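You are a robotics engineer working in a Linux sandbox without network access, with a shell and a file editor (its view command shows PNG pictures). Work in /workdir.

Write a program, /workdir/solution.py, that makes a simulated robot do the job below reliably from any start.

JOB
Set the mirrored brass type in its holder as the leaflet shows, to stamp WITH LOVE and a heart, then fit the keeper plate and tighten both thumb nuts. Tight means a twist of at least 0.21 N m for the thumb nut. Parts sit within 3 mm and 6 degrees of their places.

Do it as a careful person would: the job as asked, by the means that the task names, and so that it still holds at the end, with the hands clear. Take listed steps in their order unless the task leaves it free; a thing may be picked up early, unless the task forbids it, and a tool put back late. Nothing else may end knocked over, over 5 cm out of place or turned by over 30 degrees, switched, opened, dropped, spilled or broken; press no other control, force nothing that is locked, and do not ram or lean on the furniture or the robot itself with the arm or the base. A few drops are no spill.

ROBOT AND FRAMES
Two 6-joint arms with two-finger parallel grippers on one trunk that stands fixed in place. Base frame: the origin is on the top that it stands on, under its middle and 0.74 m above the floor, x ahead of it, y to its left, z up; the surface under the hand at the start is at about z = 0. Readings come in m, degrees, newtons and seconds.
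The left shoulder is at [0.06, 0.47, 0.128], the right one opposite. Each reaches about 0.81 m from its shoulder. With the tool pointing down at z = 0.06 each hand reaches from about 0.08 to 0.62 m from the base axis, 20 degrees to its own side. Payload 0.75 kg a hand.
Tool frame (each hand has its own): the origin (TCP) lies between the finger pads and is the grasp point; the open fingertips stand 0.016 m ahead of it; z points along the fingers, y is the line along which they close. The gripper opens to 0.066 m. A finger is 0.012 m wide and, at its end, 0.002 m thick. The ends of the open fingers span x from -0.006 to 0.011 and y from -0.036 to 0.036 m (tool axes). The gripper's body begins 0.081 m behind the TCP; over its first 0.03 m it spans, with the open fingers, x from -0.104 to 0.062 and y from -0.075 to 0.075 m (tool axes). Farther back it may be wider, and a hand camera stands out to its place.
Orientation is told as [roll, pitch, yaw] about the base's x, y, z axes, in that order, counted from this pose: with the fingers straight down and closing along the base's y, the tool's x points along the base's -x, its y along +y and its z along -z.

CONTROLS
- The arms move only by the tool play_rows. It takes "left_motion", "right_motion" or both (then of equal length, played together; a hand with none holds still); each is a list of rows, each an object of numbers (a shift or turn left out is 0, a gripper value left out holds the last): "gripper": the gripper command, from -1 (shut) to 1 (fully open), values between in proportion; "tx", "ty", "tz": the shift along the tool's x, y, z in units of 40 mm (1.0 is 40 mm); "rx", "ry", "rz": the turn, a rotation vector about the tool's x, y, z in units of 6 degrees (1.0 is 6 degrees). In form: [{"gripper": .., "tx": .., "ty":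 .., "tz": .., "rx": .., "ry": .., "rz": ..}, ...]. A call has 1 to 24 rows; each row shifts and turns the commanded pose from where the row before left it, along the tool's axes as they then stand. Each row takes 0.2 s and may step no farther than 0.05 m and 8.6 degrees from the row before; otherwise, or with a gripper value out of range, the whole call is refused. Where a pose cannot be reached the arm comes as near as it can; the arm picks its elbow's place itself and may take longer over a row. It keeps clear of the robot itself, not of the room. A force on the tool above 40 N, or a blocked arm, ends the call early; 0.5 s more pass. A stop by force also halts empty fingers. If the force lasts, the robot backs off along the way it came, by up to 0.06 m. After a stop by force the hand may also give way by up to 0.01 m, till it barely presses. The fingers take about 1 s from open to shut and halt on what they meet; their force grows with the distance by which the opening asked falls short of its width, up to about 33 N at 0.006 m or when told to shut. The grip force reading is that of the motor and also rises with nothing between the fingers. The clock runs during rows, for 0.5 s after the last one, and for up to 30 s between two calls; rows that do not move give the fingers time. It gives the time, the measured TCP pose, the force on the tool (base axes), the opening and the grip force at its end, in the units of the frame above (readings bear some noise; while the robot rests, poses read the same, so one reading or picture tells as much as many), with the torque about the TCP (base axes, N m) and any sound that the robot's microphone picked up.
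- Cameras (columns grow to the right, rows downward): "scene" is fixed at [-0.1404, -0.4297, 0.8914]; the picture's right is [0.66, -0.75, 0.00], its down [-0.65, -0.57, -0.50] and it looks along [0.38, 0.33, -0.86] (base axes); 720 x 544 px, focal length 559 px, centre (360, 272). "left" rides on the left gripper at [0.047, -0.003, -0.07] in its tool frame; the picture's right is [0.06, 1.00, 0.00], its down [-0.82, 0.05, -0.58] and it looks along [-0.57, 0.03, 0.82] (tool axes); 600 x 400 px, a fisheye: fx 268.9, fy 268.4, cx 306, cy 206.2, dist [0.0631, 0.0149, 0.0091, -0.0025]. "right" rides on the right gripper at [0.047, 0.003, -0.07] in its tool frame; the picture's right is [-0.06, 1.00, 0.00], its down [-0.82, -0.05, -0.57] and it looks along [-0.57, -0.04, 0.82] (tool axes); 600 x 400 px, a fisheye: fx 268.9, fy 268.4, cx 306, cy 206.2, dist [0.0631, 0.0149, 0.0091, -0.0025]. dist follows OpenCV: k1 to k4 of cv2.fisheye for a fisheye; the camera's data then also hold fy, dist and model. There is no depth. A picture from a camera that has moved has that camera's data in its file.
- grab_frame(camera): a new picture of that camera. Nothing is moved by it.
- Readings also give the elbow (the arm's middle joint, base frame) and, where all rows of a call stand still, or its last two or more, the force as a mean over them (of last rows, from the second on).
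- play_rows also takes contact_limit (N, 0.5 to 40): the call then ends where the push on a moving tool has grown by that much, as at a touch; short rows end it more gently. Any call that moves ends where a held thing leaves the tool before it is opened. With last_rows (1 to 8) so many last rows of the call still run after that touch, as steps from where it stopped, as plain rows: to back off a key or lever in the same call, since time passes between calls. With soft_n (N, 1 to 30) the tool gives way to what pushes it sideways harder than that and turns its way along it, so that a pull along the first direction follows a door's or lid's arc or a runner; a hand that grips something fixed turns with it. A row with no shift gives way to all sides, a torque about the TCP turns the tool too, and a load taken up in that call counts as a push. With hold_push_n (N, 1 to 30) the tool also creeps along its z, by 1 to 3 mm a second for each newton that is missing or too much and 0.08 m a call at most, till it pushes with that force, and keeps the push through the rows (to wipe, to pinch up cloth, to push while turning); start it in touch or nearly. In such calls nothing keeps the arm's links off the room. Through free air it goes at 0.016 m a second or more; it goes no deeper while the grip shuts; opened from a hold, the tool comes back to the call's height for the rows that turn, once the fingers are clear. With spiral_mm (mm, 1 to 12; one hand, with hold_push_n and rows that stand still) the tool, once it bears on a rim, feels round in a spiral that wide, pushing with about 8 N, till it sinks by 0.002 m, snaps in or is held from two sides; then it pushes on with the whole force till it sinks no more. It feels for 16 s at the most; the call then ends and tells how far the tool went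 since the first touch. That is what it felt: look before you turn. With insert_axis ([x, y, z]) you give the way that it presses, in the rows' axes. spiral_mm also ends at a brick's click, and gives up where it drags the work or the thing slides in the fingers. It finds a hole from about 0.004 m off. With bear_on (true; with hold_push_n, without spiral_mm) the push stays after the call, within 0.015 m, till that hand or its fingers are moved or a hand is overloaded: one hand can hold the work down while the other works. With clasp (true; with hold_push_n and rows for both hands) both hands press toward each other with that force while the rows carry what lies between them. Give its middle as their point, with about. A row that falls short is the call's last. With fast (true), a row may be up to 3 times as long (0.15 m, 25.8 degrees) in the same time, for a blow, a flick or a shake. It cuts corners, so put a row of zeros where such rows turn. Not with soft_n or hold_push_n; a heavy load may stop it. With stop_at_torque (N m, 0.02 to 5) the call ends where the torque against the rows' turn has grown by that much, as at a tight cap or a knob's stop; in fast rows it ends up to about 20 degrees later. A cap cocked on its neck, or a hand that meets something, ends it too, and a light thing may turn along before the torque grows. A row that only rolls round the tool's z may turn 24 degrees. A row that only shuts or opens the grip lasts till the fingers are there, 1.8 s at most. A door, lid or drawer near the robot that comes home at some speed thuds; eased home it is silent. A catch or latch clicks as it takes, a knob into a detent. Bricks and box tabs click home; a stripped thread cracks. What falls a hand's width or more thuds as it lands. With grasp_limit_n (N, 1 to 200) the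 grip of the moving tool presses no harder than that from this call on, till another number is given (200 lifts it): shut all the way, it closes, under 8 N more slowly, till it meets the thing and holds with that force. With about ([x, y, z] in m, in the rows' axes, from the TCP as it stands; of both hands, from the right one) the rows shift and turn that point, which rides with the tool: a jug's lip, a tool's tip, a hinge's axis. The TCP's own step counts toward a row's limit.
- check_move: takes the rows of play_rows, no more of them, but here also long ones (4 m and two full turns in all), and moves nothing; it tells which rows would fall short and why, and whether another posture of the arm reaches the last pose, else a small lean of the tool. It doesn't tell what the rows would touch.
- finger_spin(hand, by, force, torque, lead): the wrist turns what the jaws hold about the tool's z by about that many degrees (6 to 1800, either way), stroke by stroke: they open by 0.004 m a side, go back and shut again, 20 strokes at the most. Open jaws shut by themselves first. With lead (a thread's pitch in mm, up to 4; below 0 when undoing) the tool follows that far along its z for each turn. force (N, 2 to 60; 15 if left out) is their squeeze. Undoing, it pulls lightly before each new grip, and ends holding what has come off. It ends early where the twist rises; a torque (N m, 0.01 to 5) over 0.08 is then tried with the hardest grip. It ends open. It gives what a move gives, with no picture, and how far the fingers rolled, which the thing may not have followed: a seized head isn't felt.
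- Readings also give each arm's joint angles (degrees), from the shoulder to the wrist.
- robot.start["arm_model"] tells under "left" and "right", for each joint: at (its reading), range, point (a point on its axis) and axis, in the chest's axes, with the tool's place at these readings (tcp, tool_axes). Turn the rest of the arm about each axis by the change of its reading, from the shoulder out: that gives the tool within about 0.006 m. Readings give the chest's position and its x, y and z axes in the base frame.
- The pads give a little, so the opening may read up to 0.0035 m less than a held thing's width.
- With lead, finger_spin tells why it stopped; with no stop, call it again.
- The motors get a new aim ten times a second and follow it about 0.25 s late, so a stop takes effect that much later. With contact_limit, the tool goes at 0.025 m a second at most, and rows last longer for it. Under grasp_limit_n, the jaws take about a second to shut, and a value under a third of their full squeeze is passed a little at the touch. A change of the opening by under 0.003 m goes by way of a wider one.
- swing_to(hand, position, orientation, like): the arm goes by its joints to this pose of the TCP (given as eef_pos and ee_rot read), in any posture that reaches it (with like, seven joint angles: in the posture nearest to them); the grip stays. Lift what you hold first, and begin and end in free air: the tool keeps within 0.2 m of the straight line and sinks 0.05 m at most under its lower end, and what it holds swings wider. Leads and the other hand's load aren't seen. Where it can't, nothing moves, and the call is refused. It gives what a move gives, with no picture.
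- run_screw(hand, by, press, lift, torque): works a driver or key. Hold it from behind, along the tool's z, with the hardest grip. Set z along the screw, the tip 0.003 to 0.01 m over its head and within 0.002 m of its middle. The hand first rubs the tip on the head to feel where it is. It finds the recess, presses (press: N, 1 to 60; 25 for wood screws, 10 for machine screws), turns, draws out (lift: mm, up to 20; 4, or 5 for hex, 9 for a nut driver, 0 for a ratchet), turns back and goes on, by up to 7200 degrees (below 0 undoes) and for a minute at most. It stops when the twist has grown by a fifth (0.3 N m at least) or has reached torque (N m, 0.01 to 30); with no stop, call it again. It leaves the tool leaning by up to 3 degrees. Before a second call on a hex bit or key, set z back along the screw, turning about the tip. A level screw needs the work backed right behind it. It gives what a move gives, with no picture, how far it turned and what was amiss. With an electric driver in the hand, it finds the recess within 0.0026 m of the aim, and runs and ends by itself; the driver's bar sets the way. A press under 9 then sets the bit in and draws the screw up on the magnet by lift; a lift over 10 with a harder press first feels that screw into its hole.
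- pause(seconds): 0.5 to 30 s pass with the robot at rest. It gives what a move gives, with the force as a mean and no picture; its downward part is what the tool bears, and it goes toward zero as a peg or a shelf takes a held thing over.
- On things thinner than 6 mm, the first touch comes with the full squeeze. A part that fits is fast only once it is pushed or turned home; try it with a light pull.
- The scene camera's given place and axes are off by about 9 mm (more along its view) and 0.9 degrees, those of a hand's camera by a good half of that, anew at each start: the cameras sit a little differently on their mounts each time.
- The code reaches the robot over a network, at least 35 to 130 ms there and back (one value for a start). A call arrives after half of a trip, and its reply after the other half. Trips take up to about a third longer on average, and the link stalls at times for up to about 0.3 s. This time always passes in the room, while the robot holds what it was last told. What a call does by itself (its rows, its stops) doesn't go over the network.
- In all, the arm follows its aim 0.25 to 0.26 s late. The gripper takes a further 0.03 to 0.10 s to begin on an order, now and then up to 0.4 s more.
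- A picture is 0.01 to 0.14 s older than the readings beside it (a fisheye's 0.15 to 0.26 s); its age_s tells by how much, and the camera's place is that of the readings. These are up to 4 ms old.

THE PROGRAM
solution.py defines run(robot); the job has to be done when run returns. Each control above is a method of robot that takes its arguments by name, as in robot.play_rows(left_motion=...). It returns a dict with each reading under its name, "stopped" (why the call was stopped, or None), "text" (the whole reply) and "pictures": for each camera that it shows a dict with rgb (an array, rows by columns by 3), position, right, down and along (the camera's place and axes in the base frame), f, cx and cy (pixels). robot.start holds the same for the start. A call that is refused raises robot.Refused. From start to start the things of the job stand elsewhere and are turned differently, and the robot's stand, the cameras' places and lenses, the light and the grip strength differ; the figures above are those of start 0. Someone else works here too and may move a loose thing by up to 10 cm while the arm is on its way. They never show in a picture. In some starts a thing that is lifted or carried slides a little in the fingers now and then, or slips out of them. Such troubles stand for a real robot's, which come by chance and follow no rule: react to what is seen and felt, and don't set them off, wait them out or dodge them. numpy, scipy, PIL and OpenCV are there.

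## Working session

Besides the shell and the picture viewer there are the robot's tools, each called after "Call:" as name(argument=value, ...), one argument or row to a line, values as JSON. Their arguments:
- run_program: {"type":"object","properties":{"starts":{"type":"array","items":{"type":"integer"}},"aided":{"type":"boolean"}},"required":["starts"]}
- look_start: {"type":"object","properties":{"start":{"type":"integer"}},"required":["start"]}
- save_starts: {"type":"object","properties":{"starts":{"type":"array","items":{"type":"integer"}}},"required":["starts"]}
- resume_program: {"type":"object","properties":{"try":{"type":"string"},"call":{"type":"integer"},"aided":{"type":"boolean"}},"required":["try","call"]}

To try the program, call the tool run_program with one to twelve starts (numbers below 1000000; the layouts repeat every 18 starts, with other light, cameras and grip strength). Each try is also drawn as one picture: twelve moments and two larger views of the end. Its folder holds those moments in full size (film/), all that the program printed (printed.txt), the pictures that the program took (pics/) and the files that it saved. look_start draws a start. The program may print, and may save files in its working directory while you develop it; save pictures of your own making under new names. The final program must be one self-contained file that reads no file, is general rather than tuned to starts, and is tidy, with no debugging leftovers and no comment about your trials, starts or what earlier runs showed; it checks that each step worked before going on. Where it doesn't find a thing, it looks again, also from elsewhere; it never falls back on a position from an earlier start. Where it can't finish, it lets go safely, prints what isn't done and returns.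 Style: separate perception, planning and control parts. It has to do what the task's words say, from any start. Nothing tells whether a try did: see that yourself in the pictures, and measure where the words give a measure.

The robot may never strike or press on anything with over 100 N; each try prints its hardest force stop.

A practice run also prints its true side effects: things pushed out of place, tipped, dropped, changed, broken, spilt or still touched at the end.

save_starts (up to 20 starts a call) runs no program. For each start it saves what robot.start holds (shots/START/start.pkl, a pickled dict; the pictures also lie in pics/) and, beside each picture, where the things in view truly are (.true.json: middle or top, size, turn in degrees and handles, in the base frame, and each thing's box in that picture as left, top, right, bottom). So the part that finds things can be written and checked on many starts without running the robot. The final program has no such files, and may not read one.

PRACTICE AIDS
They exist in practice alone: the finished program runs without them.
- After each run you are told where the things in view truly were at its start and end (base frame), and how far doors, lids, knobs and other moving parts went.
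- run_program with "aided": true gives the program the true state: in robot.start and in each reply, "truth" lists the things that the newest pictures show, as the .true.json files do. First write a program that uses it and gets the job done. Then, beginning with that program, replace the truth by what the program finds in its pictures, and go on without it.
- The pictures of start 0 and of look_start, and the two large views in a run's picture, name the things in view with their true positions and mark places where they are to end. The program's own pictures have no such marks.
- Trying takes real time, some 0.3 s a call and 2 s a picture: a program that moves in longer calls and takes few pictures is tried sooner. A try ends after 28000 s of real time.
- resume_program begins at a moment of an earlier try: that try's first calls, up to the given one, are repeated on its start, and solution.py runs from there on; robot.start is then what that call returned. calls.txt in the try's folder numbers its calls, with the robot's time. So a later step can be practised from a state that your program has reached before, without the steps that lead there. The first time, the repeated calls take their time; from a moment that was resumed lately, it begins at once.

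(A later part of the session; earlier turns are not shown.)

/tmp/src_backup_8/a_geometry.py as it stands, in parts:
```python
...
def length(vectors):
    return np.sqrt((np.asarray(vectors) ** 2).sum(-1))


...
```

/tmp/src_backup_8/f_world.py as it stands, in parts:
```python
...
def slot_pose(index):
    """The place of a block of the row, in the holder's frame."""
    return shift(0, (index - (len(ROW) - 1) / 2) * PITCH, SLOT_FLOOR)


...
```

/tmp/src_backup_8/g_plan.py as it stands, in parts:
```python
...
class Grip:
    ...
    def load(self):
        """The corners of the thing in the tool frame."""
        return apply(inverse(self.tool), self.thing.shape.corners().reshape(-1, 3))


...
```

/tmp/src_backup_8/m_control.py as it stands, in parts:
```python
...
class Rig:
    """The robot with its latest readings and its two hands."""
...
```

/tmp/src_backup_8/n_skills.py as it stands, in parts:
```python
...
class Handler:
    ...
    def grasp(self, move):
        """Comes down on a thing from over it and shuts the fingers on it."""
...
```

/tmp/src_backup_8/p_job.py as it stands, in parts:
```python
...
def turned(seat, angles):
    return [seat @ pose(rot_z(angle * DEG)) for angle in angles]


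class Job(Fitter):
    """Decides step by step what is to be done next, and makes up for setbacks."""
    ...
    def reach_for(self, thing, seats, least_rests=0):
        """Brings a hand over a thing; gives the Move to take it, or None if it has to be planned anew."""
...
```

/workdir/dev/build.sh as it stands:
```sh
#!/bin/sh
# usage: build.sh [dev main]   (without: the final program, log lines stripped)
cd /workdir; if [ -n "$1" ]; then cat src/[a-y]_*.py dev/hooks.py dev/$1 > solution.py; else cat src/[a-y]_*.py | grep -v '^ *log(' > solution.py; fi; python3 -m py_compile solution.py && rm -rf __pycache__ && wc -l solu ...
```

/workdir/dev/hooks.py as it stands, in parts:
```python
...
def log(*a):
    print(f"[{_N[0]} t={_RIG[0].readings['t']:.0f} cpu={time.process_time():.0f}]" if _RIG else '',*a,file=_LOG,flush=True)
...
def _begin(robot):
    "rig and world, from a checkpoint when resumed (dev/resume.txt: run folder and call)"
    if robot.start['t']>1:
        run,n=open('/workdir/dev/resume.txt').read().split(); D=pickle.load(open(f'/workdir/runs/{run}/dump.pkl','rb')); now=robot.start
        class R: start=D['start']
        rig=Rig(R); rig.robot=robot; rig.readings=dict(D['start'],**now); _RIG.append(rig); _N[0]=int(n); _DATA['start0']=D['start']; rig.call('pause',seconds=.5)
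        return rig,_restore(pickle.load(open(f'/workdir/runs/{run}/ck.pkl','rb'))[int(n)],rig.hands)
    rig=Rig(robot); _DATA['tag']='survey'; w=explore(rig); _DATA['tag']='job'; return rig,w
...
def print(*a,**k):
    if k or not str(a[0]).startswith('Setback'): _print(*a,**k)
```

Call:
run_program(
  starts=[150,151,152,153,154,155],
)

```text
start 150: the program ran to its end; ended at 932 s after 539 calls; force stops 0; side effects: none; picture: runs/043_start150/film.png
truly, at the start (base frame, m): steel type holder middle [0.202, -0.04, 0.027], turned -90.0 degrees; letter w type block middle [0.22, 0.303, 0.009], turned -15.0 degrees; letter i type block middle [0.353, -0.159, 0.025], turned -133.0 degrees; letter t type block middle [0.413, -0.245, 0.007], turned 157.0 degrees; letter h type block middle [0.342, -0.266, 0.025], turned -75.0 degrees; blank type block middle [0.198, 0.296, 0.007], turned -97.0 degrees; letter l type block middle [0.002, -0.141, 0.017], turned 41.0 degrees; letter o type block middle [0.079, 0.234, 0.017], turned 75.0 degrees; letter v type block middle [0.124, -0.356, 0.007], turned -169.0 degrees; letter e type block middle [0.104, -0.086, 0.017], turned -110.0 degrees; heart type block middle [0.344, 0.25, 0.025], turned -78.0 degrees; black keeper plate middle [0.29, -0.04, 0.023], turned -90.0 degrees; thumb nut middle [0.102, 0.138, 0.007], turned -153.0 degrees; thumb nut middle [0.268, -0.413, 0.007], turned 113.0 degrees; type board middle [0.27, -0.04, 0.01], turned -90.0 degrees; type leaflet middle [0.547, -0.028, 0.133], turned -94.0 degrees
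truly, at the end (base frame, m): steel type holder middle [0.201, -0.039, 0.027], turned -90.0 degrees; letter w type block middle [0.201, -0.104, 0.039], turned -91.0 degrees; letter i type block middle [0.201, -0.09, 0.039], turned -91.0 degrees; letter t type block middle [0.201, -0.075, 0.039], turned -91.0 degrees; letter h type block middle [0.201, -0.061, 0.039], turned -91.0 degrees; blank type block middle [0.201, -0.047, 0.035], turned -90.0 degrees; letter l type block middle [0.202, -0.033, 0.039], turned -90.0 degrees; letter o type block middle [0.202, -0.019, 0.039], turned 90.0 degrees; letter v type block middle [0.202, -0.005, 0.039], turned -90.0 degrees; letter e type block middle [0.201, 0.009, 0.039], turned -90.0 degrees; heart type block middle [0.201, 0.026, 0.039], turned -90.0 degrees; black keeper plate middle [0.201, -0.04, 0.032], turned -90.0 degrees; thumb nut middle [0.202, 0.073, 0.041], turned -164.0 degrees; thumb nut middle [0.201, -0.151, 0.041], turned 168.0 degrees; letter a type block middle [0.19, 0.19, 0.025], turned -90.0 degrees; letter n type block middle [0.245, 0.16, 0.025], turned -90.0 degrees
Setback: the right arm does not get there
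Setback: the left arm was stopped: stopped in row 17 (left hand): the held thing left the tool; the commanded pose is now the measured one
Setback: the block has slipped out
Setback: the block is not between the fingers
The job is done.

start 151: the program ran to its end; ended at 817 s after 487 calls; force stops 0; side effects: none; picture: runs/043_start151/film.png
truly, at the start (base frame, m): steel type holder middle [0.252, 0.06, 0.027], turned -90.0 degrees; letter w type block middle [0.434, 0.112, 0.025], turned -28.0 degrees; letter i type block middle [0.08, -0.07, 0.017], turned -120.0 degrees; letter t type block middle [0.303, -0.288, 0.017], turned -97.0 degrees; letter h type block middle [0.388, -0.288, 0.009], turned 9.0 degrees; blank type block middle [0.224, 0.395, 0.013], turned -35.0 degrees; letter l type block middle [0.247, -0.28, 0.017], turned 21.0 degrees; letter o type block middle [0.288, 0.405, 0.017], turned 58.0 degrees; letter v type block middle [0.334, -0.22, 0.025], turned -70.0 degrees; letter e type block middle [0.4, -0.137, 0.025], turned 164.0 degrees; heart type block middle [0.117, 0.262, 0.017], turned -54.0 degrees; black keeper plate middle [0.34, 0.06, 0.023], turned -90.0 degrees; thumb nut middle [0.4, -0.004, 0.015], turned 124.0 degrees; thumb nut middle [0.157, -0.269, 0.007], turned 8.0 degrees; type board middle [0.32, 0.06, 0.01], turned -90.0 degrees; type leaflet middle [0.584, 0.128, 0.133], turned -91.0 degrees
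truly, at the end (base frame, m): steel type holder middle [0.252, 0.06, 0.027], turned -90.0 degrees; letter w type block middle [0.252, -0.005, 0.039], turned -90.0 degrees; letter i type block middle [0.252, 0.01, 0.039], turned 90.0 degrees; letter t type block middle [0.252, 0.025, 0.039], turned -90.0 degrees; letter h type block middle [0.251, 0.039, 0.039], turned 90.0 degrees; blank type block middle [0.252, 0.053, 0.035], turned -90.0 degrees; letter l type block middle [0.252, 0.067, 0.039], turned -90.0 degrees; letter o type block middle [0.251, 0.081, 0.039], turned -90.0 degrees; letter v type block middle [0.251, 0.095, 0.039], turned -90.0 degrees; letter e type block middle [0.251, 0.109, 0.039], turned -89.0 degrees; heart type block middle [0.251, 0.124, 0.039], turned -90.0 degrees; black keeper plate middle [0.252, 0.06, 0.032], turned -90.0 degrees; thumb nut middle [0.251, 0.172, 0.041], turned 94.0 degrees; thumb nut middle [0.252, -0.052, 0.041], turned -22.0 degrees; letter a type block middle [0.24, 0.29, 0.025], turned -90.0 degrees; letter n type block middle [0.295, 0.26, 0.025], turned -90.0 degrees
The job is done.

start 152: the program ran to its end; ended at 734 s after 452 calls; force stops 0; side effects: none; picture: runs/043_start152/film.png
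truly, at the start (base frame, m): steel type holder middle [0.252, 0.06, 0.027], turned -90.0 degrees; letter w type block middle [0.419, 0.278, 0.025], turned 28.0 degrees; letter i type block middle [0.419, -0.246, 0.025], turned 57.0 degrees; letter t type block middle [0.284, -0.134, 0.025], turned -26.0 degrees; letter h type block middle [0.25, -0.228, 0.025], turned 98.0 degrees; blank type block middle [0.144, 0.14, 0.013], turned 158.0 degrees; letter l type block middle [0.396, 0.081, 0.025], turned -132.0 degrees; letter o type block middle [0.432, 0.093, 0.025], turned -162.0 degrees; letter v type block middle [0.345, -0.248, 0.025], turned 144.0 degrees; letter e type block middle [0.151, 0.023, 0.017], turned 32.0 degrees; heart type block middle [0.377, 0.288, 0.025], turned -98.0 degrees; black keeper plate middle [0.34, 0.06, 0.023], turned -90.0 degrees; thumb nut middle [0.431, 0.03, 0.015], turned -44.0 degrees; thumb nut middle [0.445, -0.116, 0.012], turned -63.0 degrees; letter s type block middle [0.35, 0.26, 0.025], turned -90.0 degrees; letter n type block middle [0.295, 0.26, 0.025], turned -90.0 degrees
truly, at the end (base frame, m): steel type holder middle [0.251, 0.061, 0.027], turned -90.0 degrees; letter w type block middle [0.251, -0.003, 0.039], turned -90.0 degrees; letter i type block middle [0.251, 0.011, 0.039], turned 90.0 degrees; letter t type block middle [0.251, 0.025, 0.039], turned -90.0 degrees; letter h type block middle [0.251, 0.039, 0.039], turned 90.0 degrees; blank type block middle [0.251, 0.054, 0.035], turned 90.0 degrees; letter l type block middle [0.251, 0.069, 0.039], turned -90.0 degrees; letter o type block middle [0.251, 0.083, 0.039], turned 90.0 degrees; letter v type block middle [0.251, 0.097, 0.039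], turned -90.0 degrees; letter e type block middle [0.251, 0.111, 0.039], turned -89.0 degrees; heart type block middle [0.251, 0.126, 0.039], turned -90.0 degrees; black keeper plate middle [0.25, 0.061, 0.032], turned -90.0 degrees; thumb nut middle [0.251, 0.173, 0.041], turned 96.0 degrees; thumb nut middle [0.251, -0.051, 0.041], turned -72.0 degrees; letter n type block middle [0.295, 0.261, 0.025], turned -90.0 degrees; letter s type block middle [0.35, 0.261, 0.025], turned -90.0 degrees
The job is done.

start 153: the program ran to its end; ended at 835 s after 503 calls; force stops 0; side effects: none; picture: runs/043_start153/film.png
truly, at the start (base frame, m): steel type holder middle [0.202, 0.06, 0.027], turned -90.0 degrees; letter w type block middle [0.384, 0.115, 0.025], turned -97.0 degrees; letter i type block middle [0.388, 0.068, 0.025], turned -83.0 degrees; letter t type block middle [0.232, -0.189, 0.025], turned 159.0 degrees; letter h type block middle [0.424, 0.045, 0.009], turned 105.0 degrees; blank type block middle [0.335, 0.049, 0.021], turned -86.0 degrees; letter l type block middle [0.117, -0.196, 0.009], turned 89.0 degrees; letter o type block middle [0.209, 0.419, 0.017], turned 63.0 degrees; letter v type block middle [0.207, -0.288, 0.017], turned -77.0 degrees; letter e type block middle [0.116, 0.054, 0.017], turned 89.0 degrees; heart type block middle [0.367, 0.399, 0.017], turned 68.0 degrees; black keeper plate middle [0.29, 0.06, 0.023], turned -90.0 degrees; thumb nut middle [0.075, 0.247, 0.007], turned 102.0 degrees; thumb nut middle [0.356, -0.025, 0.015], turned 113.0 degrees; letter s type block middle [0.3, 0.26, 0.025], turned -90.0 degrees; type board middle [0.27, 0.06, 0.01], turned -90.0 degrees
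truly, at the end (base frame, m): steel type holder middle [0.202, 0.06, 0.027], turned -90.0 degrees; letter w type block middle [0.202, -0.004, 0.039], turned -91.0 degrees; letter i type block middle [0.202, 0.01, 0.039], turned -90.0 degrees; letter t type block middle [0.202, 0.024, 0.039], turned -90.0 degrees; letter h type block middle [0.202, 0.038, 0.039], turned -91.0 degrees; blank type block middle [0.202, 0.054, 0.035], turned -90.0 degrees; letter l type block middle [0.202, 0.068, 0.039], turned -90.0 degrees; letter o type block middle [0.202, 0.082, 0.039], turned 90.0 degrees; letter v type block middle [0.202, 0.096, 0.039], turned -90.0 degrees; letter e type block middle [0.202, 0.111, 0.039], turned -90.0 degrees; heart type block middle [0.202, 0.125, 0.039], turned -90.0 degrees; black keeper plate middle [0.202, 0.061, 0.032], turned -90.0 degrees; thumb nut middle [0.203, 0.172, 0.041], turned 117.0 degrees; thumb nut middle [0.202, -0.052, 0.041], turned 92.0 degrees; letter a type block middle [0.19, 0.29, 0.025], turned -90.0 degrees; letter n type block middle [0.245, 0.26, 0.025], turned -90.0 degrees
Setback: the blank is not where it was
The job is done.

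start 154: the program ran to its end; ended at 913 s after 552 calls; force stops 0; side effects: none; picture: runs/043_start154/film.png
truly, at the start (base frame, m): steel type holder middle [0.152, 0.06, 0.027], turned -90.0 degrees; letter w type block middle [0.222, 0.355, 0.025], turned -54.0 degrees; letter i type block middle [0.081, 0.071, 0.017], turned -55.0 degrees; letter t type block middle [0.354, -0.212, 0.017], turned 111.0 degrees; letter h type block middle [0.063, -0.296, 0.017], turned -101.0 degrees; blank type block middle [0.104, 0.276, 0.021], turned 116.0 degrees; letter l type block middle [0.375, -0.03, 0.009], turned 105.0 degrees; letter o type block middle [0.334, 0.047, 0.025], turned -118.0 degrees; letter v type block middle [0.223, -0.249, 0.025], turned -140.0 degrees; letter e type block middle [0.141, -0.28, 0.007], turned -73.0 degrees; heart type block middle [0.381, 0.371, 0.017], turned 120.0 degrees; black keeper plate middle [0.24, 0.06, 0.023], turned -90.0 degrees; thumb nut middle [0.137, 0.345, 0.015], turned -31.0 degrees; thumb nut middle [0.178, -0.15, 0.015], turned -21.0 degrees; letter s type block middle [0.25, 0.26, 0.025], turned -90.0 degrees; type board middle [0.22, 0.06, 0.01], turned -90.0 degrees
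truly, at the end (base frame, m): steel type holder middle [0.152, 0.06, 0.027], turned -90.0 degrees; letter w type block middle [0.152, -0.004, 0.039], turned -90.0 degrees; letter i type block middle [0.152, 0.01, 0.039], turned 90.0 degrees; letter t type block middle [0.152, 0.024, 0.039], turned -90.0 degrees; letter h type block middle [0.152, 0.038, 0.039], turned -90.0 degrees; blank type block middle [0.152, 0.052, 0.035], turned 90.0 degrees; letter l type block middle [0.152, 0.067, 0.039], turned -90.0 degrees; letter o type block middle [0.152, 0.081, 0.039], turned -90.0 degrees; letter v type block middle [0.152, 0.095, 0.039], turned -89.0 degrees; letter e type block middle [0.152, 0.109, 0.039], turned -90.0 degrees; heart type block middle [0.152, 0.124, 0.039], turned -90.0 degrees; black keeper plate middle [0.151, 0.059, 0.032], turned -90.0 degrees; thumb nut middle [0.152, 0.172, 0.041], turned -125.0 degrees; thumb nut middle [0.152, -0.052, 0.041], turned -38.0 degrees; letter s type block middle [0.25, 0.26, 0.025], turned -90.0 degrees; letter n type block middle [0.195, 0.26, 0.025], turned -90.0 degrees
Setback: the right arm was stopped: stopped in row 8 (right hand): the held thing left the tool; the commanded pose is now the measured one
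Setback: the H has slipped out
Setback: the right hand does not get down to the block
Setback: the right hand does not get down to the block
Setback: the block is not between the fingers
The job is done.

start 155: the program ran to its end; ended at 877 s after 518 calls; force stops 0; side effects: none; picture: runs/043_start155/film.png
truly, at the start (base frame, m): steel type holder middle [0.252, 0.06, 0.027], turned -90.0 degrees; letter w type block middle [0.307, 0.358, 0.025], turned 48.0 degrees; letter i type block middle [0.158, -0.022, 0.009], turned -85.0 degrees; letter t type block middle [0.168, -0.294, 0.017], turned -22.0 degrees; letter h type block middle [0.426, -0.132, 0.025], turned 121.0 degrees; blank type block middle [0.292, 0.217, 0.021], turned 180.0 degrees; letter l type block middle [0.315, -0.258, 0.017], turned -86.0 degrees; letter o type block middle [0.412, 0.127, 0.025], turned 69.0 degrees; letter v type block middle [0.148, -0.123, 0.017], turned -137.0 degrees; letter e type block middle [0.291, -0.114, 0.025], turned -74.0 degrees; heart type block middle [0.349, 0.211, 0.025], turned 171.0 degrees; black keeper plate middle [0.34, 0.06, 0.023], turned -90.0 degrees; thumb nut middle [0.186, 0.438, 0.007], turned 67.0 degrees; thumb nut middle [0.331, -0.321, 0.007], turned 62.0 degrees; type board middle [0.32, 0.06, 0.01], turned -90.0 degrees; letter s type block middle [0.35, 0.26, 0.025], turned -90.0 degrees
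truly, at the end (base frame, m): steel type holder middle [0.252, 0.061, 0.027], turned -90.0 degrees; letter w type block middle [0.251, -0.004, 0.039], turned -89.0 degrees; letter i type block middle [0.251, 0.01, 0.039], turned -89.0 degrees; letter t type block middle [0.251, 0.024, 0.039], turned -90.0 degrees; letter h type block middle [0.251, 0.04, 0.039], turned 90.0 degrees; blank type block middle [0.251, 0.054, 0.035], turned 90.0 degrees; letter l type block middle [0.251, 0.068, 0.039], turned -90.0 degrees; letter o type block middle [0.251, 0.082, 0.039], turned 90.0 degrees; letter v type block middle [0.251, 0.096, 0.039], turned -90.0 degrees; letter e type block middle [0.251, 0.11, 0.039], turned -90.0 degrees; heart type block middle [0.251, 0.125, 0.039], turned -90.0 degrees; black keeper plate middle [0.25, 0.06, 0.032], turned -90.0 degrees; thumb nut middle [0.251, 0.173, 0.041], turned -136.0 degrees; thumb nut middle [0.252, -0.051, 0.041], turned 79.0 degrees; letter a type block middle [0.24, 0.29, 0.025], turned -90.0 degrees; letter n type block middle [0.295, 0.26, 0.025], turned -90.0 degrees
Setback: the block is not where it was
The job is done.
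```

```bash
cd /workdir; grep -n "mov" dev/hooks.py | cut -c1-300; ls runs/038_start129; cat > /tmp/s4.py <<'E'
import pickle,numpy as np
for run,cs in (('038_start129',(223,224,225,230,231)),('038_start131',(69,70,75,76)),('038_start128',(156,157))):
    d=pickle.load(open(f'runs/{run}/dump.pkl','rb'))['mov']
    for m in (d.items() if isinstance(d,dict) else d):
        if m[0] in cs: print(run,str(m)[:420].replace('\n',' '))
E
python3 /tmp/s4.py 2>&1 | tail -12; sed -n '/def ease/,/def /p' src/g_plan.py
```

```text
52:_MOV=[]; _DATA['mov']=_MOV; _send=Hand.send; _follow=Hand.follow
calls.txt
ck.pkl
dump.pkl
film.png
log.txt
printed.txt
solution.py
Traceback (most recent call last):
  File "/tmp/s4.py", line 5, in <module>
    if m[0] in cs: print(run,str(m)[:420].replace('\n',' '))
       ~^^^
KeyError: 0
    def ease(self, eye, tool, skin=None):
        """How freely an arm takes a pose: 1 is ample, 0 is touching or at the limit of a joint."""
        joints = eye.joints(tool)
        ease = min(eye.linkage.margin(joints) / (8 * DEG), 1)
        if ease > 0 and skin is not None:
            ease = min(ease, self.gap(apply(tool, skin)) / (5 * MM))
        if ease > 0:
            shoulder, elbow, wrist = apply(eye.base, eye.linkage.chain(joints + eye.offsets)[1][1:4])
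            share = np.linspace(0, 1, 7)[:, None]
            palm, upper_arm = apply(tool, PALM[:, :3]), shoulder + share * (elbow - shoulder)
            gap = min(self.gap(palm, PALM[:, 3]), self.gap(wrist + share * (elbow - wrist), 35 * MM))
            # The robot keeps the hand well away from its own upper arm.
            own_gap = (length(palm - upper_arm[:, None]) - PALM[:, 3]).min() - 55 * MM
            ease = min(ease, gap / (14 * MM), own_gap / (75 * MM))
        return ease

    def access(self, eye, tool, skin=None, load=()):
def eased(first, goals):
    """Joint goals with a last step that slows down, so that the arm does not overshoot."""
    while True:
        before, last = ([first] + goals)[-2:]
        if np.abs(last - before)[:3].max() < 1.2 * DEG and np.abs(last - before).max() < 3 * DEG:
            return goals
        goals = goals[:-1] + [before + 0.6 * (last - before), last]


def divided(first, last, distance, angle):
```

```bash
cd /workdir; sed -n 1,75p dev/hooks.py | cut -c1-260 | grep -n -i "_MOV\|STOP\|text\|def " | head -30; python3 - <<'E'
import pickle,numpy as np
np.set_printoptions(precision=2,suppress=True,linewidth=200)
d=pickle.load(open('/workdir/runs/038_start129/dump.pkl','rb'))
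print(list(d)); m=d['mov'][50]; print({k:(np.shape(v)) for k,v in m.items()})
E
```

```text
7:def log(*a):
10:def _c(self,control,**a):
13:    if r['stopped'] or control not in('play_rows','grab_frame') or 'sound' in r['text'].lower() or 'hear' in r['text'].lower(): log(control,{k:v for k,v in a.items() if 'motion' not in k},'STOP' if r['stopped'] else '',r['stopped'],'|',' / '.join(l for l in r[
17:def _l(self):
20:def _short(n): return n.replace('letter ','').replace(' type block','').replace('steel type ','').replace('black ','').replace('thumb ','').replace(' plate','')
21:def _truth():
27:def _dump(**k):
30:def _state(job):
35:def _check(job):
37:def _restore(st,hands):
44:def _begin(robot):
52:_MOV=[]; _DATA['mov']=_MOV; _send=Hand.send; _follow=Hand.follow
53:def _s(self,rows,**o):
59:    finally: _MOV.append(dict(n=_N[0],hand=self.name,q0=q0,q1=self.joints,cs=np.array(cs),lead=self.lead.copy(),held=bool(self.held),fast=o.get('fast'),**self.__dict__.pop('info',{})))
60:def _f(self,goals,**o):
64:def print(*a,**k):
['mov', 'tag', 'pics', 'start', 'eyes']
{'n': (), 'hand': (), 'q0': (6,), 'q1': (6,), 'cs': (8, 6), 'lead': (6,), 'held': (), 'fast': (), 'goal': (6,), 'touch': (), 'rest': ()}
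```

```bash
cd /workdir; python3 - <<'E'
import pickle,numpy as np
np.set_printoptions(precision=1,suppress=True,linewidth=200)
for run,cs in (('038_start129',range(223,232)),('038_start131',(69,70,71))):
  for m in pickle.load(open(f'/workdir/runs/{run}/dump.pkl','rb'))['mov']:
    if m['n'] in cs: print(m['n'],'q0',np.degrees(m['q0']),'q1-goal',np.degrees(m['q1']-m['goal']),'lead',np.degrees(m['lead']))
E
cat > dev/m_o.py <<'E'
# what holds the hand back when it does not get down to a block near the arm's own foot
_c0=Rig.call; _LAST=[]
def _c1(self,control,**a):
    r=_c0(self,control,**a)
    if control=='play_rows': _LAST.append((a,r)); del _LAST[:-3]
    return r
Rig.call=_c1
def run(robot):
    try:
        rig,world=_begin(robot); job=Job(rig,world)
        b=min((t for t in world.blocks if not t.standing),key=lambda t:min(length((t.middle-h.linkage.shoulder)[:2]) for h in rig.hands))
        for k in range(4):
            try:
                m=job.reach_for(b,turned(slot_pose(0),(0,)))
                if m: job.grasp(m); log('GOT'); break
            except Setback as s:
                log('SETBACK',s)
                for a,r in _LAST:
                    h='left' if 'left_motion' in a else 'right'
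                    log('REPLY',r[h+'_contact_force'],' / '.join(l for l in r['text'].splitlines() if not l.startswith(('left_','right_','chest','t:'))))
    except Exception: log(traceback.format_exc()); print('EXC')
E
dev/build.sh m_o.py
```

```text
223 q0 [-116.4   -7.7  138.9   42.    71.3   50.8] q1-goal [-0.4 -0.  -0.  -0.   0.3 -0.1] lead [ 0.6  2.   0.4  1.5  0.4 -0.1]
224 q0 [-117.2   -9.5  138.9   40.6   70.8   51.2] q1-goal [ 0.1 -7.7 -1.8 -4.6  6.4  8.4] lead [-0.4 -8.8 -3.3 -4.3  8.5  9.5]
225 q0 [-116.9   -0.9  142.2   44.8   62.1   42. ] q1-goal [ 0.  -7.6 -1.9 -4.6  6.2  8.3] lead [ 0.3  7.8  2.3  4.7 -6.3 -8.6]
226 q0 [-116.9   -0.8  142.2   44.8   61.8   41.9] q1-goal [ 0.  -4.4 -3.  -1.4  5.4  5.5] lead [ -0.4  20.6   8.7  10.3 -20.2 -23.3]
227 q0 [-116.8  -13.6  135.7   39.3   75.8   56.6] q1-goal [-0.1 -0.2 -0.1 -0.6  0.5 -0.1] lead [ -1.   -3.3  -3.2  -1.2   4.7 183.9]
229 q0 [-115.5  -10.5  138.5   40.3   71.2 -127. ] q1-goal [-0.1 -0.6  0.2 -0.2  0.1  0.4] lead [ 0.5  1.2 -0.4 -0.6  0.6 -1.3]
230 q0 [-115.7  -11.4  139.3   41.1   70.5 -125.9] q1-goal [ 0.1 -6.2 -1.5 -3.9  5.   7.1] lead [ -0.3 -10.4  -3.5  -5.    9.7  11.5]
231 q0 [-115.7   -1.   143.1   46.3   60.6 -137.4] q1-goal [ 0.  -6.8 -1.6 -4.4  5.4  7.8] lead [-0.   7.   2.   4.5 -5.5 -8.1]
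69 q0 [-104.6   -8.1  140.7   46.2   72.5 -129.9] q1-goal [ 0.  -5.9 -1.3 -3.5  4.4  6.7] lead [ -0.3 -10.7  -4.1  -5.    9.3  12. ]
70 q0 [-104.7    2.1  144.7   51.1   62.9 -141.6] q1-goal [ 0.3 -6.4 -1.3 -3.7  4.5  7.7] lead [-0.6  6.7  1.7  3.8 -4.6 -8. ]
71 q0 [-104.4    1.6  144.6   50.8   63.  -140.6] q1-goal [ 0.1 -3.5 -2.5 -1.4  4.2  5. ] lead [ -0.3  20.3   7.8   9.9 -17.9 -24.3]
2974 solution.py
```

Call:
run_program(
  starts=[129,131],
  aided=true,
)

```text
start 129: the program ran to its end; ended at 109 s after 65 calls; force stops 0; side effects: type heart is still touched; picture: runs/044_start129/film.png
truly, at the start (base frame, m): steel type holder middle [0.202, 0.01, 0.027], turned -90.0 degrees; letter w type block middle [0.351, -0.019, 0.025], turned 17.0 degrees; letter i type block middle [0.114, -0.021, 0.017], turned 14.0 degrees; letter t type block middle [0.377, -0.2, 0.025], turned 20.0 degrees; letter h type block middle [0.317, -0.191, 0.025], turned 115.0 degrees; blank type block middle [0.093, 0.198, 0.013], turned 97.0 degrees; letter l type block middle [0.289, -0.34, 0.007], turned 116.0 degrees; letter o type block middle [0.392, 0.351, 0.017], turned 115.0 degrees; letter v type block middle [0.377, -0.253, 0.025], turned -66.0 degrees; letter e type block middle [0.347, -0.088, 0.025], turned 140.0 degrees; heart type block middle [0.112, 0.276, 0.007], turned -155.0 degrees; black keeper plate middle [0.29, 0.01, 0.023], turned -90.0 degrees; thumb nut middle [0.397, 0.052, 0.011], turned 172.0 degrees; thumb nut middle [0.369, 0.135, 0.015], turned -73.0 degrees; type board middle [0.27, 0.01, 0.01], turned -90.0 degrees; type leaflet middle [0.554, 0.008, 0.133], turned -89.0 degrees
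truly, at the end (base frame, m): steel type holder middle [0.202, 0.01, 0.027], turned -90.0 degrees; letter w type block middle [0.351, -0.019, 0.025], turned 17.0 degrees; letter i type block middle [0.114, -0.021, 0.017], turned 14.0 degrees; letter t type block middle [0.377, -0.2, 0.025], turned 20.0 degrees; letter h type block middle [0.317, -0.191, 0.025], turned 115.0 degrees; blank type block middle [0.093, 0.198, 0.013], turned 97.0 degrees; letter l type block middle [0.289, -0.34, 0.007], turned 116.0 degrees; letter o type block middle [0.392, 0.351, 0.017], turned 115.0 degrees; letter v type block middle [0.377, -0.253, 0.025], turned -66.0 degrees; letter e type block middle [0.347, -0.088, 0.025], turned 140.0 degrees; heart type block middle [0.113, 0.277, 0.007], turned -47.0 degrees; black keeper plate middle [0.29, 0.01, 0.023], turned -90.0 degrees; thumb nut middle [0.397, 0.052, 0.011], turned 172.0 degrees; thumb nut middle [0.369, 0.135, 0.015], turned -73.0 degrees; letter a type block middle [0.19, 0.24, 0.025], turned -90.0 degrees; letter n type block middle [0.245, 0.21, 0.025], turned -90.0 degrees

start 131: the program ran to its end; ended at 105 s after 65 calls; force stops 0; side effects: type w is still touched; picture: runs/044_start131/film.png
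truly, at the start (base frame, m): steel type holder middle [0.252, 0.06, 0.027], turned -90.0 degrees; letter w type block middle [0.16, 0.3, 0.009], turned -90.0 degrees; letter i type block middle [0.154, -0.039, 0.017], turned 106.0 degrees; letter t type block middle [0.439, 0.108, 0.025], turned -42.0 degrees; letter h type block middle [0.431, -0.236, 0.025], turned 86.0 degrees; blank type block middle [0.111, 0.302, 0.013], turned 138.0 degrees; letter l type block middle [0.227, -0.335, 0.017], turned 128.0 degrees; letter o type block middle [0.262, 0.404, 0.007], turned 43.0 degrees; letter v type block middle [0.268, -0.259, 0.017], turned 90.0 degrees; letter e type block middle [0.405, -0.132, 0.025], turned 114.0 degrees; heart type block middle [0.141, 0.229, 0.017], turned -3.0 degrees; black keeper plate middle [0.34, 0.06, 0.023], turned -90.0 degrees; thumb nut middle [0.191, 0.185, 0.01], turned 164.0 degrees; thumb nut middle [0.393, 0.004, 0.015], turned -17.0 degrees; type board middle [0.32, 0.06, 0.01], turned -90.0 degrees; letter s type block middle [0.35, 0.26, 0.025], turned -90.0 degrees
truly, at the end (base frame, m): steel type holder middle [0.252, 0.06, 0.027], turned -90.0 degrees; letter w type block middle [0.159, 0.3, 0.009], turned -90.0 degrees; letter i type block middle [0.154, -0.039, 0.017], turned 106.0 degrees; letter t type block middle [0.439, 0.108, 0.025], turned -42.0 degrees; letter h type block middle [0.431, -0.236, 0.025], turned 86.0 degrees; blank type block middle [0.111, 0.302, 0.013], turned 138.0 degrees; letter l type block middle [0.227, -0.335, 0.017], turned 128.0 degrees; letter o type block middle [0.262, 0.404, 0.007], turned 43.0 degrees; letter v type block middle [0.268, -0.259, 0.017], turned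 90.0 degrees; letter e type block middle [0.405, -0.132, 0.025], turned 114.0 degrees; heart type block middle [0.141, 0.229, 0.017], turned -3.0 degrees; black keeper plate middle [0.34, 0.06, 0.023], turned -90.0 degrees; thumb nut middle [0.191, 0.185, 0.01], turned 164.0 degrees; thumb nut middle [0.393, 0.004, 0.015], turned -17.0 degrees; letter a type block middle [0.24, 0.29, 0.025], turned -90.0 degrees; letter n type block middle [0.295, 0.26, 0.025], turned -90.0 degrees
```

```bash
cd /workdir; cp dev/final_1.py solution.py; md5sum solution.py; grep -h "pick\|REPLY\|SETBACK\|GOT" runs/044_start*/log.txt | cut -c1-420
```

```text
3e22ff0a6954ba68365a44384fd63aec  solution.py
[52 t=83 cpu=9] pick None left ease 0.59 open 32 lean 40 err [ 18.78   2.03 -22.16  -0.27  -0.18  -0.1 ]
[53 t=85 cpu=9] SETBACK the left hand does not get down to the block
[53 t=85 cpu=9] REPLY [1.2, 0.0, 1.5] left joints allow a turn about the tool's z of: [120.0, -220.0]
[53 t=85 cpu=9] REPLY [-0.6, -0.6, 1.6] left hand out of reach, approached as far as the arm can: row 5 (row 5: the arm would meet the robot's body; short by 0.004 m and 0.0 degrees) / left joints allow a turn about the tool's z of: [30.0, 0.0]
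[53 t=85 cpu=9] REPLY [-0.1, 0.0, 0.9] left joints allow a turn about the tool's z of: [30.0, 0.0]
[58 t=94 cpu=10] pick None left ease 0.60 open 32 lean 40 err [-15.77  -0.95 -18.2    0.1    0.14  -0.34]
[59 t=96 cpu=10] SETBACK the left hand does not get down to the block
[59 t=96 cpu=10] REPLY [-1.9, -0.1, 0.4] left joints allow a turn about the tool's z of: [300.0, -40.0]
[59 t=96 cpu=10] REPLY [-0.2, 0.3, 1.1] left hand out of reach, approached as far as the arm can: row 6 (row 6: the arm would meet the robot's body; short by 0.011 m and 0.0 degrees) / left joints allow a turn about the tool's z of: [130.0, 0.0]
[59 t=96 cpu=10] REPLY [0.9, -0.5, 1.0] left joints allow a turn about the tool's z of: [130.0, 0.0]
[64 t=108 cpu=13] pick None left ease 1.00 open 32 lean 10 err [ 0.89  0.66  1.   -0.23  0.35  0.27]
[65 t=109 cpu=13] GOT
[52 t=81 cpu=11] pick None left ease 0.52 open 30 lean 45 err [ 23.4    0.7  -23.8    0.35   0.06  -0.2 ]
[53 t=83 cpu=11] SETBACK the left hand does not get down to the block
[53 t=83 cpu=11] REPLY [-0.3, 1.4, -1.4] left joints allow a turn about the tool's z of: [120.0, -220.0]
[53 t=83 cpu=11] REPLY [-0.8, -1.0, 1.4] left hand out of reach, approached as far as the arm can: row 5 (row 5: the arm would meet the robot's body; short by 0.01 m and 0.0 degrees) / left joints allow a turn about the tool's z of: [20.0, 0.0]
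[53 t=83 cpu=11] REPLY [-0.6, -0.5, 0.9] left joints allow a turn about the tool's z of: [20.0, 0.0]
[58 t=91 cpu=12] pick None left ease 0.54 open 30 lean 45 err [-16.83   0.88 -16.88  -0.02   0.04  -0.49]
[59 t=93 cpu=12] SETBACK the left hand does not get down to the block
[59 t=93 cpu=12] REPLY [1.0, -1.0, 1.6] left joints allow a turn about the tool's z of: [300.0, -40.0]
[59 t=93 cpu=12] REPLY [0.6, -0.6, 2.2] left hand out of reach, approached as far as the arm can: row 6 (row 6: the arm would meet the robot's body; short by 0.012 m and 0.0 degrees) / left joints allow a turn about the tool's z of: [120.0, 0.0]
[59 t=93 cpu=12] REPLY [-0.3, -0.1, 1.9] left joints allow a turn about the tool's z of: [120.0, 0.0]
[64 t=104 cpu=14] pick None left ease 1.00 open 50 lean 40 err [ 0.99 -0.08  0.56  0.    0.14 -0.3 ]
[65 t=105 cpu=14] GOT
```

Call:
run_program(
  starts=[156,161],
)

```text
start 156: the program ran to its end; ended at 780 s after 476 calls; force stops 0; side effects: none; picture: runs/045_start156/film.png
truly, at the start (base frame, m): steel type holder middle [0.252, -0.04, 0.027], turned -90.0 degrees; letter w type block middle [0.381, 0.246, 0.025], turned 77.0 degrees; letter i type block middle [0.423, -0.271, 0.025], turned 161.0 degrees; letter t type block middle [0.401, 0.02, 0.025], turned -108.0 degrees; letter h type block middle [0.282, -0.381, 0.017], turned 71.0 degrees; blank type block middle [0.345, 0.316, 0.013], turned 92.0 degrees; letter l type block middle [0.172, -0.224, 0.007], turned -46.0 degrees; letter o type block middle [0.435, -0.036, 0.025], turned 117.0 degrees; letter v type block middle [0.154, -0.085, 0.017], turned -176.0 degrees; letter e type block middle [0.413, -0.12, 0.025], turned -34.0 degrees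; heart type block middle [0.465, 0.115, 0.017], turned -162.0 degrees; black keeper plate middle [0.34, -0.04, 0.023], turned -90.0 degrees; thumb nut middle [0.118, 0.261, 0.007], turned 111.0 degrees; thumb nut middle [0.293, -0.214, 0.015], turned -87.0 degrees; letter s type block middle [0.35, 0.16, 0.025], turned -90.0 degrees; letter n type block middle [0.295, 0.16, 0.025], turned -90.0 degrees
truly, at the end (base frame, m): steel type holder middle [0.252, -0.04, 0.027], turned -90.0 degrees; letter w type block middle [0.252, -0.105, 0.039], turned -90.0 degrees; letter i type block middle [0.252, -0.091, 0.039], turned -90.0 degrees; letter t type block middle [0.252, -0.077, 0.039], turned -90.0 degrees; letter h type block middle [0.252, -0.062, 0.039], turned 90.0 degrees; blank type block middle [0.252, -0.047, 0.035], turned -90.0 degrees; letter l type block middle [0.252, -0.033, 0.039], turned -90.0 degrees; letter o type block middle [0.252, -0.019, 0.039], turned -89.0 degrees; letter v type block middle [0.252, -0.005, 0.039], turned -90.0 degrees; letter e type block middle [0.252, 0.009, 0.039], turned -90.0 degrees; heart type block middle [0.252, 0.025, 0.039], turned -90.0 degrees; black keeper plate middle [0.252, -0.041, 0.032], turned -90.0 degrees; thumb nut middle [0.252, 0.072, 0.041], turned 90.0 degrees; thumb nut middle [0.251, -0.152, 0.041], turned -89.0 degrees; letter a type block middle [0.24, 0.19, 0.025], turned -90.0 degrees; letter n type block middle [0.295, 0.16, 0.025], turned -90.0 degrees
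The job is done.

start 161: the program ran to its end; ended at 813 s after 476 calls; force stops 0; side effects: none; picture: runs/045_start161/film.png
truly, at the start (base frame, m): steel type holder middle [0.132, 0.026, 0.025], turned -71.0 degrees; letter w type block middle [0.121, 0.343, 0.017], turned 14.0 degrees; letter i type block middle [0.307, -0.294, 0.017], turned -17.0 degrees; letter t type block middle [0.165, -0.176, 0.025], turned 41.0 degrees; letter h type block middle [0.249, -0.203, 0.025], turned -42.0 degrees; blank type block middle [0.341, 0.269, 0.021], turned 33.0 degrees; letter l type block middle [0.218, -0.244, 0.025], turned 45.0 degrees; letter o type block middle [0.362, 0.144, 0.025], turned -145.0 degrees; letter v type block middle [0.277, -0.249, 0.025], turned 95.0 degrees; letter e type block middle [0.116, -0.176, 0.017], turned -57.0 degrees; heart type block middle [0.075, 0.338, 0.017], turned 179.0 degrees; black keeper plate middle [0.29, 0.06, 0.023], turned -90.0 degrees; thumb nut middle [0.345, 0.377, 0.011], turned 110.0 degrees; thumb nut middle [0.346, -0.003, 0.015], turned 12.0 degrees; type board middle [0.27, 0.06, 0.01], turned -90.0 degrees; type leaflet middle [0.547, 0.056, 0.133], turned -92.0 degrees
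truly, at the end (base frame, m): steel type holder middle [0.13, 0.026, 0.025], turned -72.0 degrees; letter w type block middle [0.149, -0.035, 0.039], turned -72.0 degrees; letter i type block middle [0.144, -0.022, 0.038], turned 108.0 degrees; letter t type block middle [0.14, -0.008, 0.038], turned -72.0 degrees; letter h type block middle [0.135, 0.005, 0.037], turned -72.0 degrees; blank type block middle [0.131, 0.019, 0.033], turned -72.0 degrees; letter l type block middle [0.126, 0.032, 0.037], turned -72.0 degrees; letter o type block middle [0.122, 0.046, 0.036], turned 108.0 degrees; letter v type block middle [0.117, 0.059, 0.036], turned -72.0 degrees; letter e type block middle [0.113, 0.072, 0.035], turned -72.0 degrees; heart type block middle [0.108, 0.086, 0.035], turned -72.0 degrees; black keeper plate middle [0.128, 0.025, 0.031], turned -72.0 degrees; thumb nut middle [0.093, 0.132, 0.036], turned -45.0 degrees; thumb nut middle [0.164, -0.081, 0.043], turned 9.0 degrees; letter a type block middle [0.19, 0.29, 0.025], turned -90.0 degrees; letter n type block middle [0.245, 0.26, 0.025], turned -90.0 degrees
The job is done.
```

```bash
cd /workdir; md5sum solution.py runs/042_start138/solution.py; python3 dev/lint.py; grep -l "slipped out" runs/04[235]_start*/printed.txt | wc -l; grep -l "The job is done" runs/04[235]_start*/printed.txt | wc -l; grep -l "not between\|does not get\|not where it was" runs/04[235]_start*/printed.txt | wc -l
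```

```text
3e22ff0a6954ba68365a44384fd63aec  solution.py
3e22ff0a6954ba68365a44384fd63aec  runs/042_start138/solution.py
WORD 229 return np.log((0.3 * colours[..., 0] + 0.7 * colours[..., 1] + 12) / (colours[..., 2] + 12)) - 0.235
WORD 233 return np.log(colours.mean(-1) + 30)
8
20
10
```

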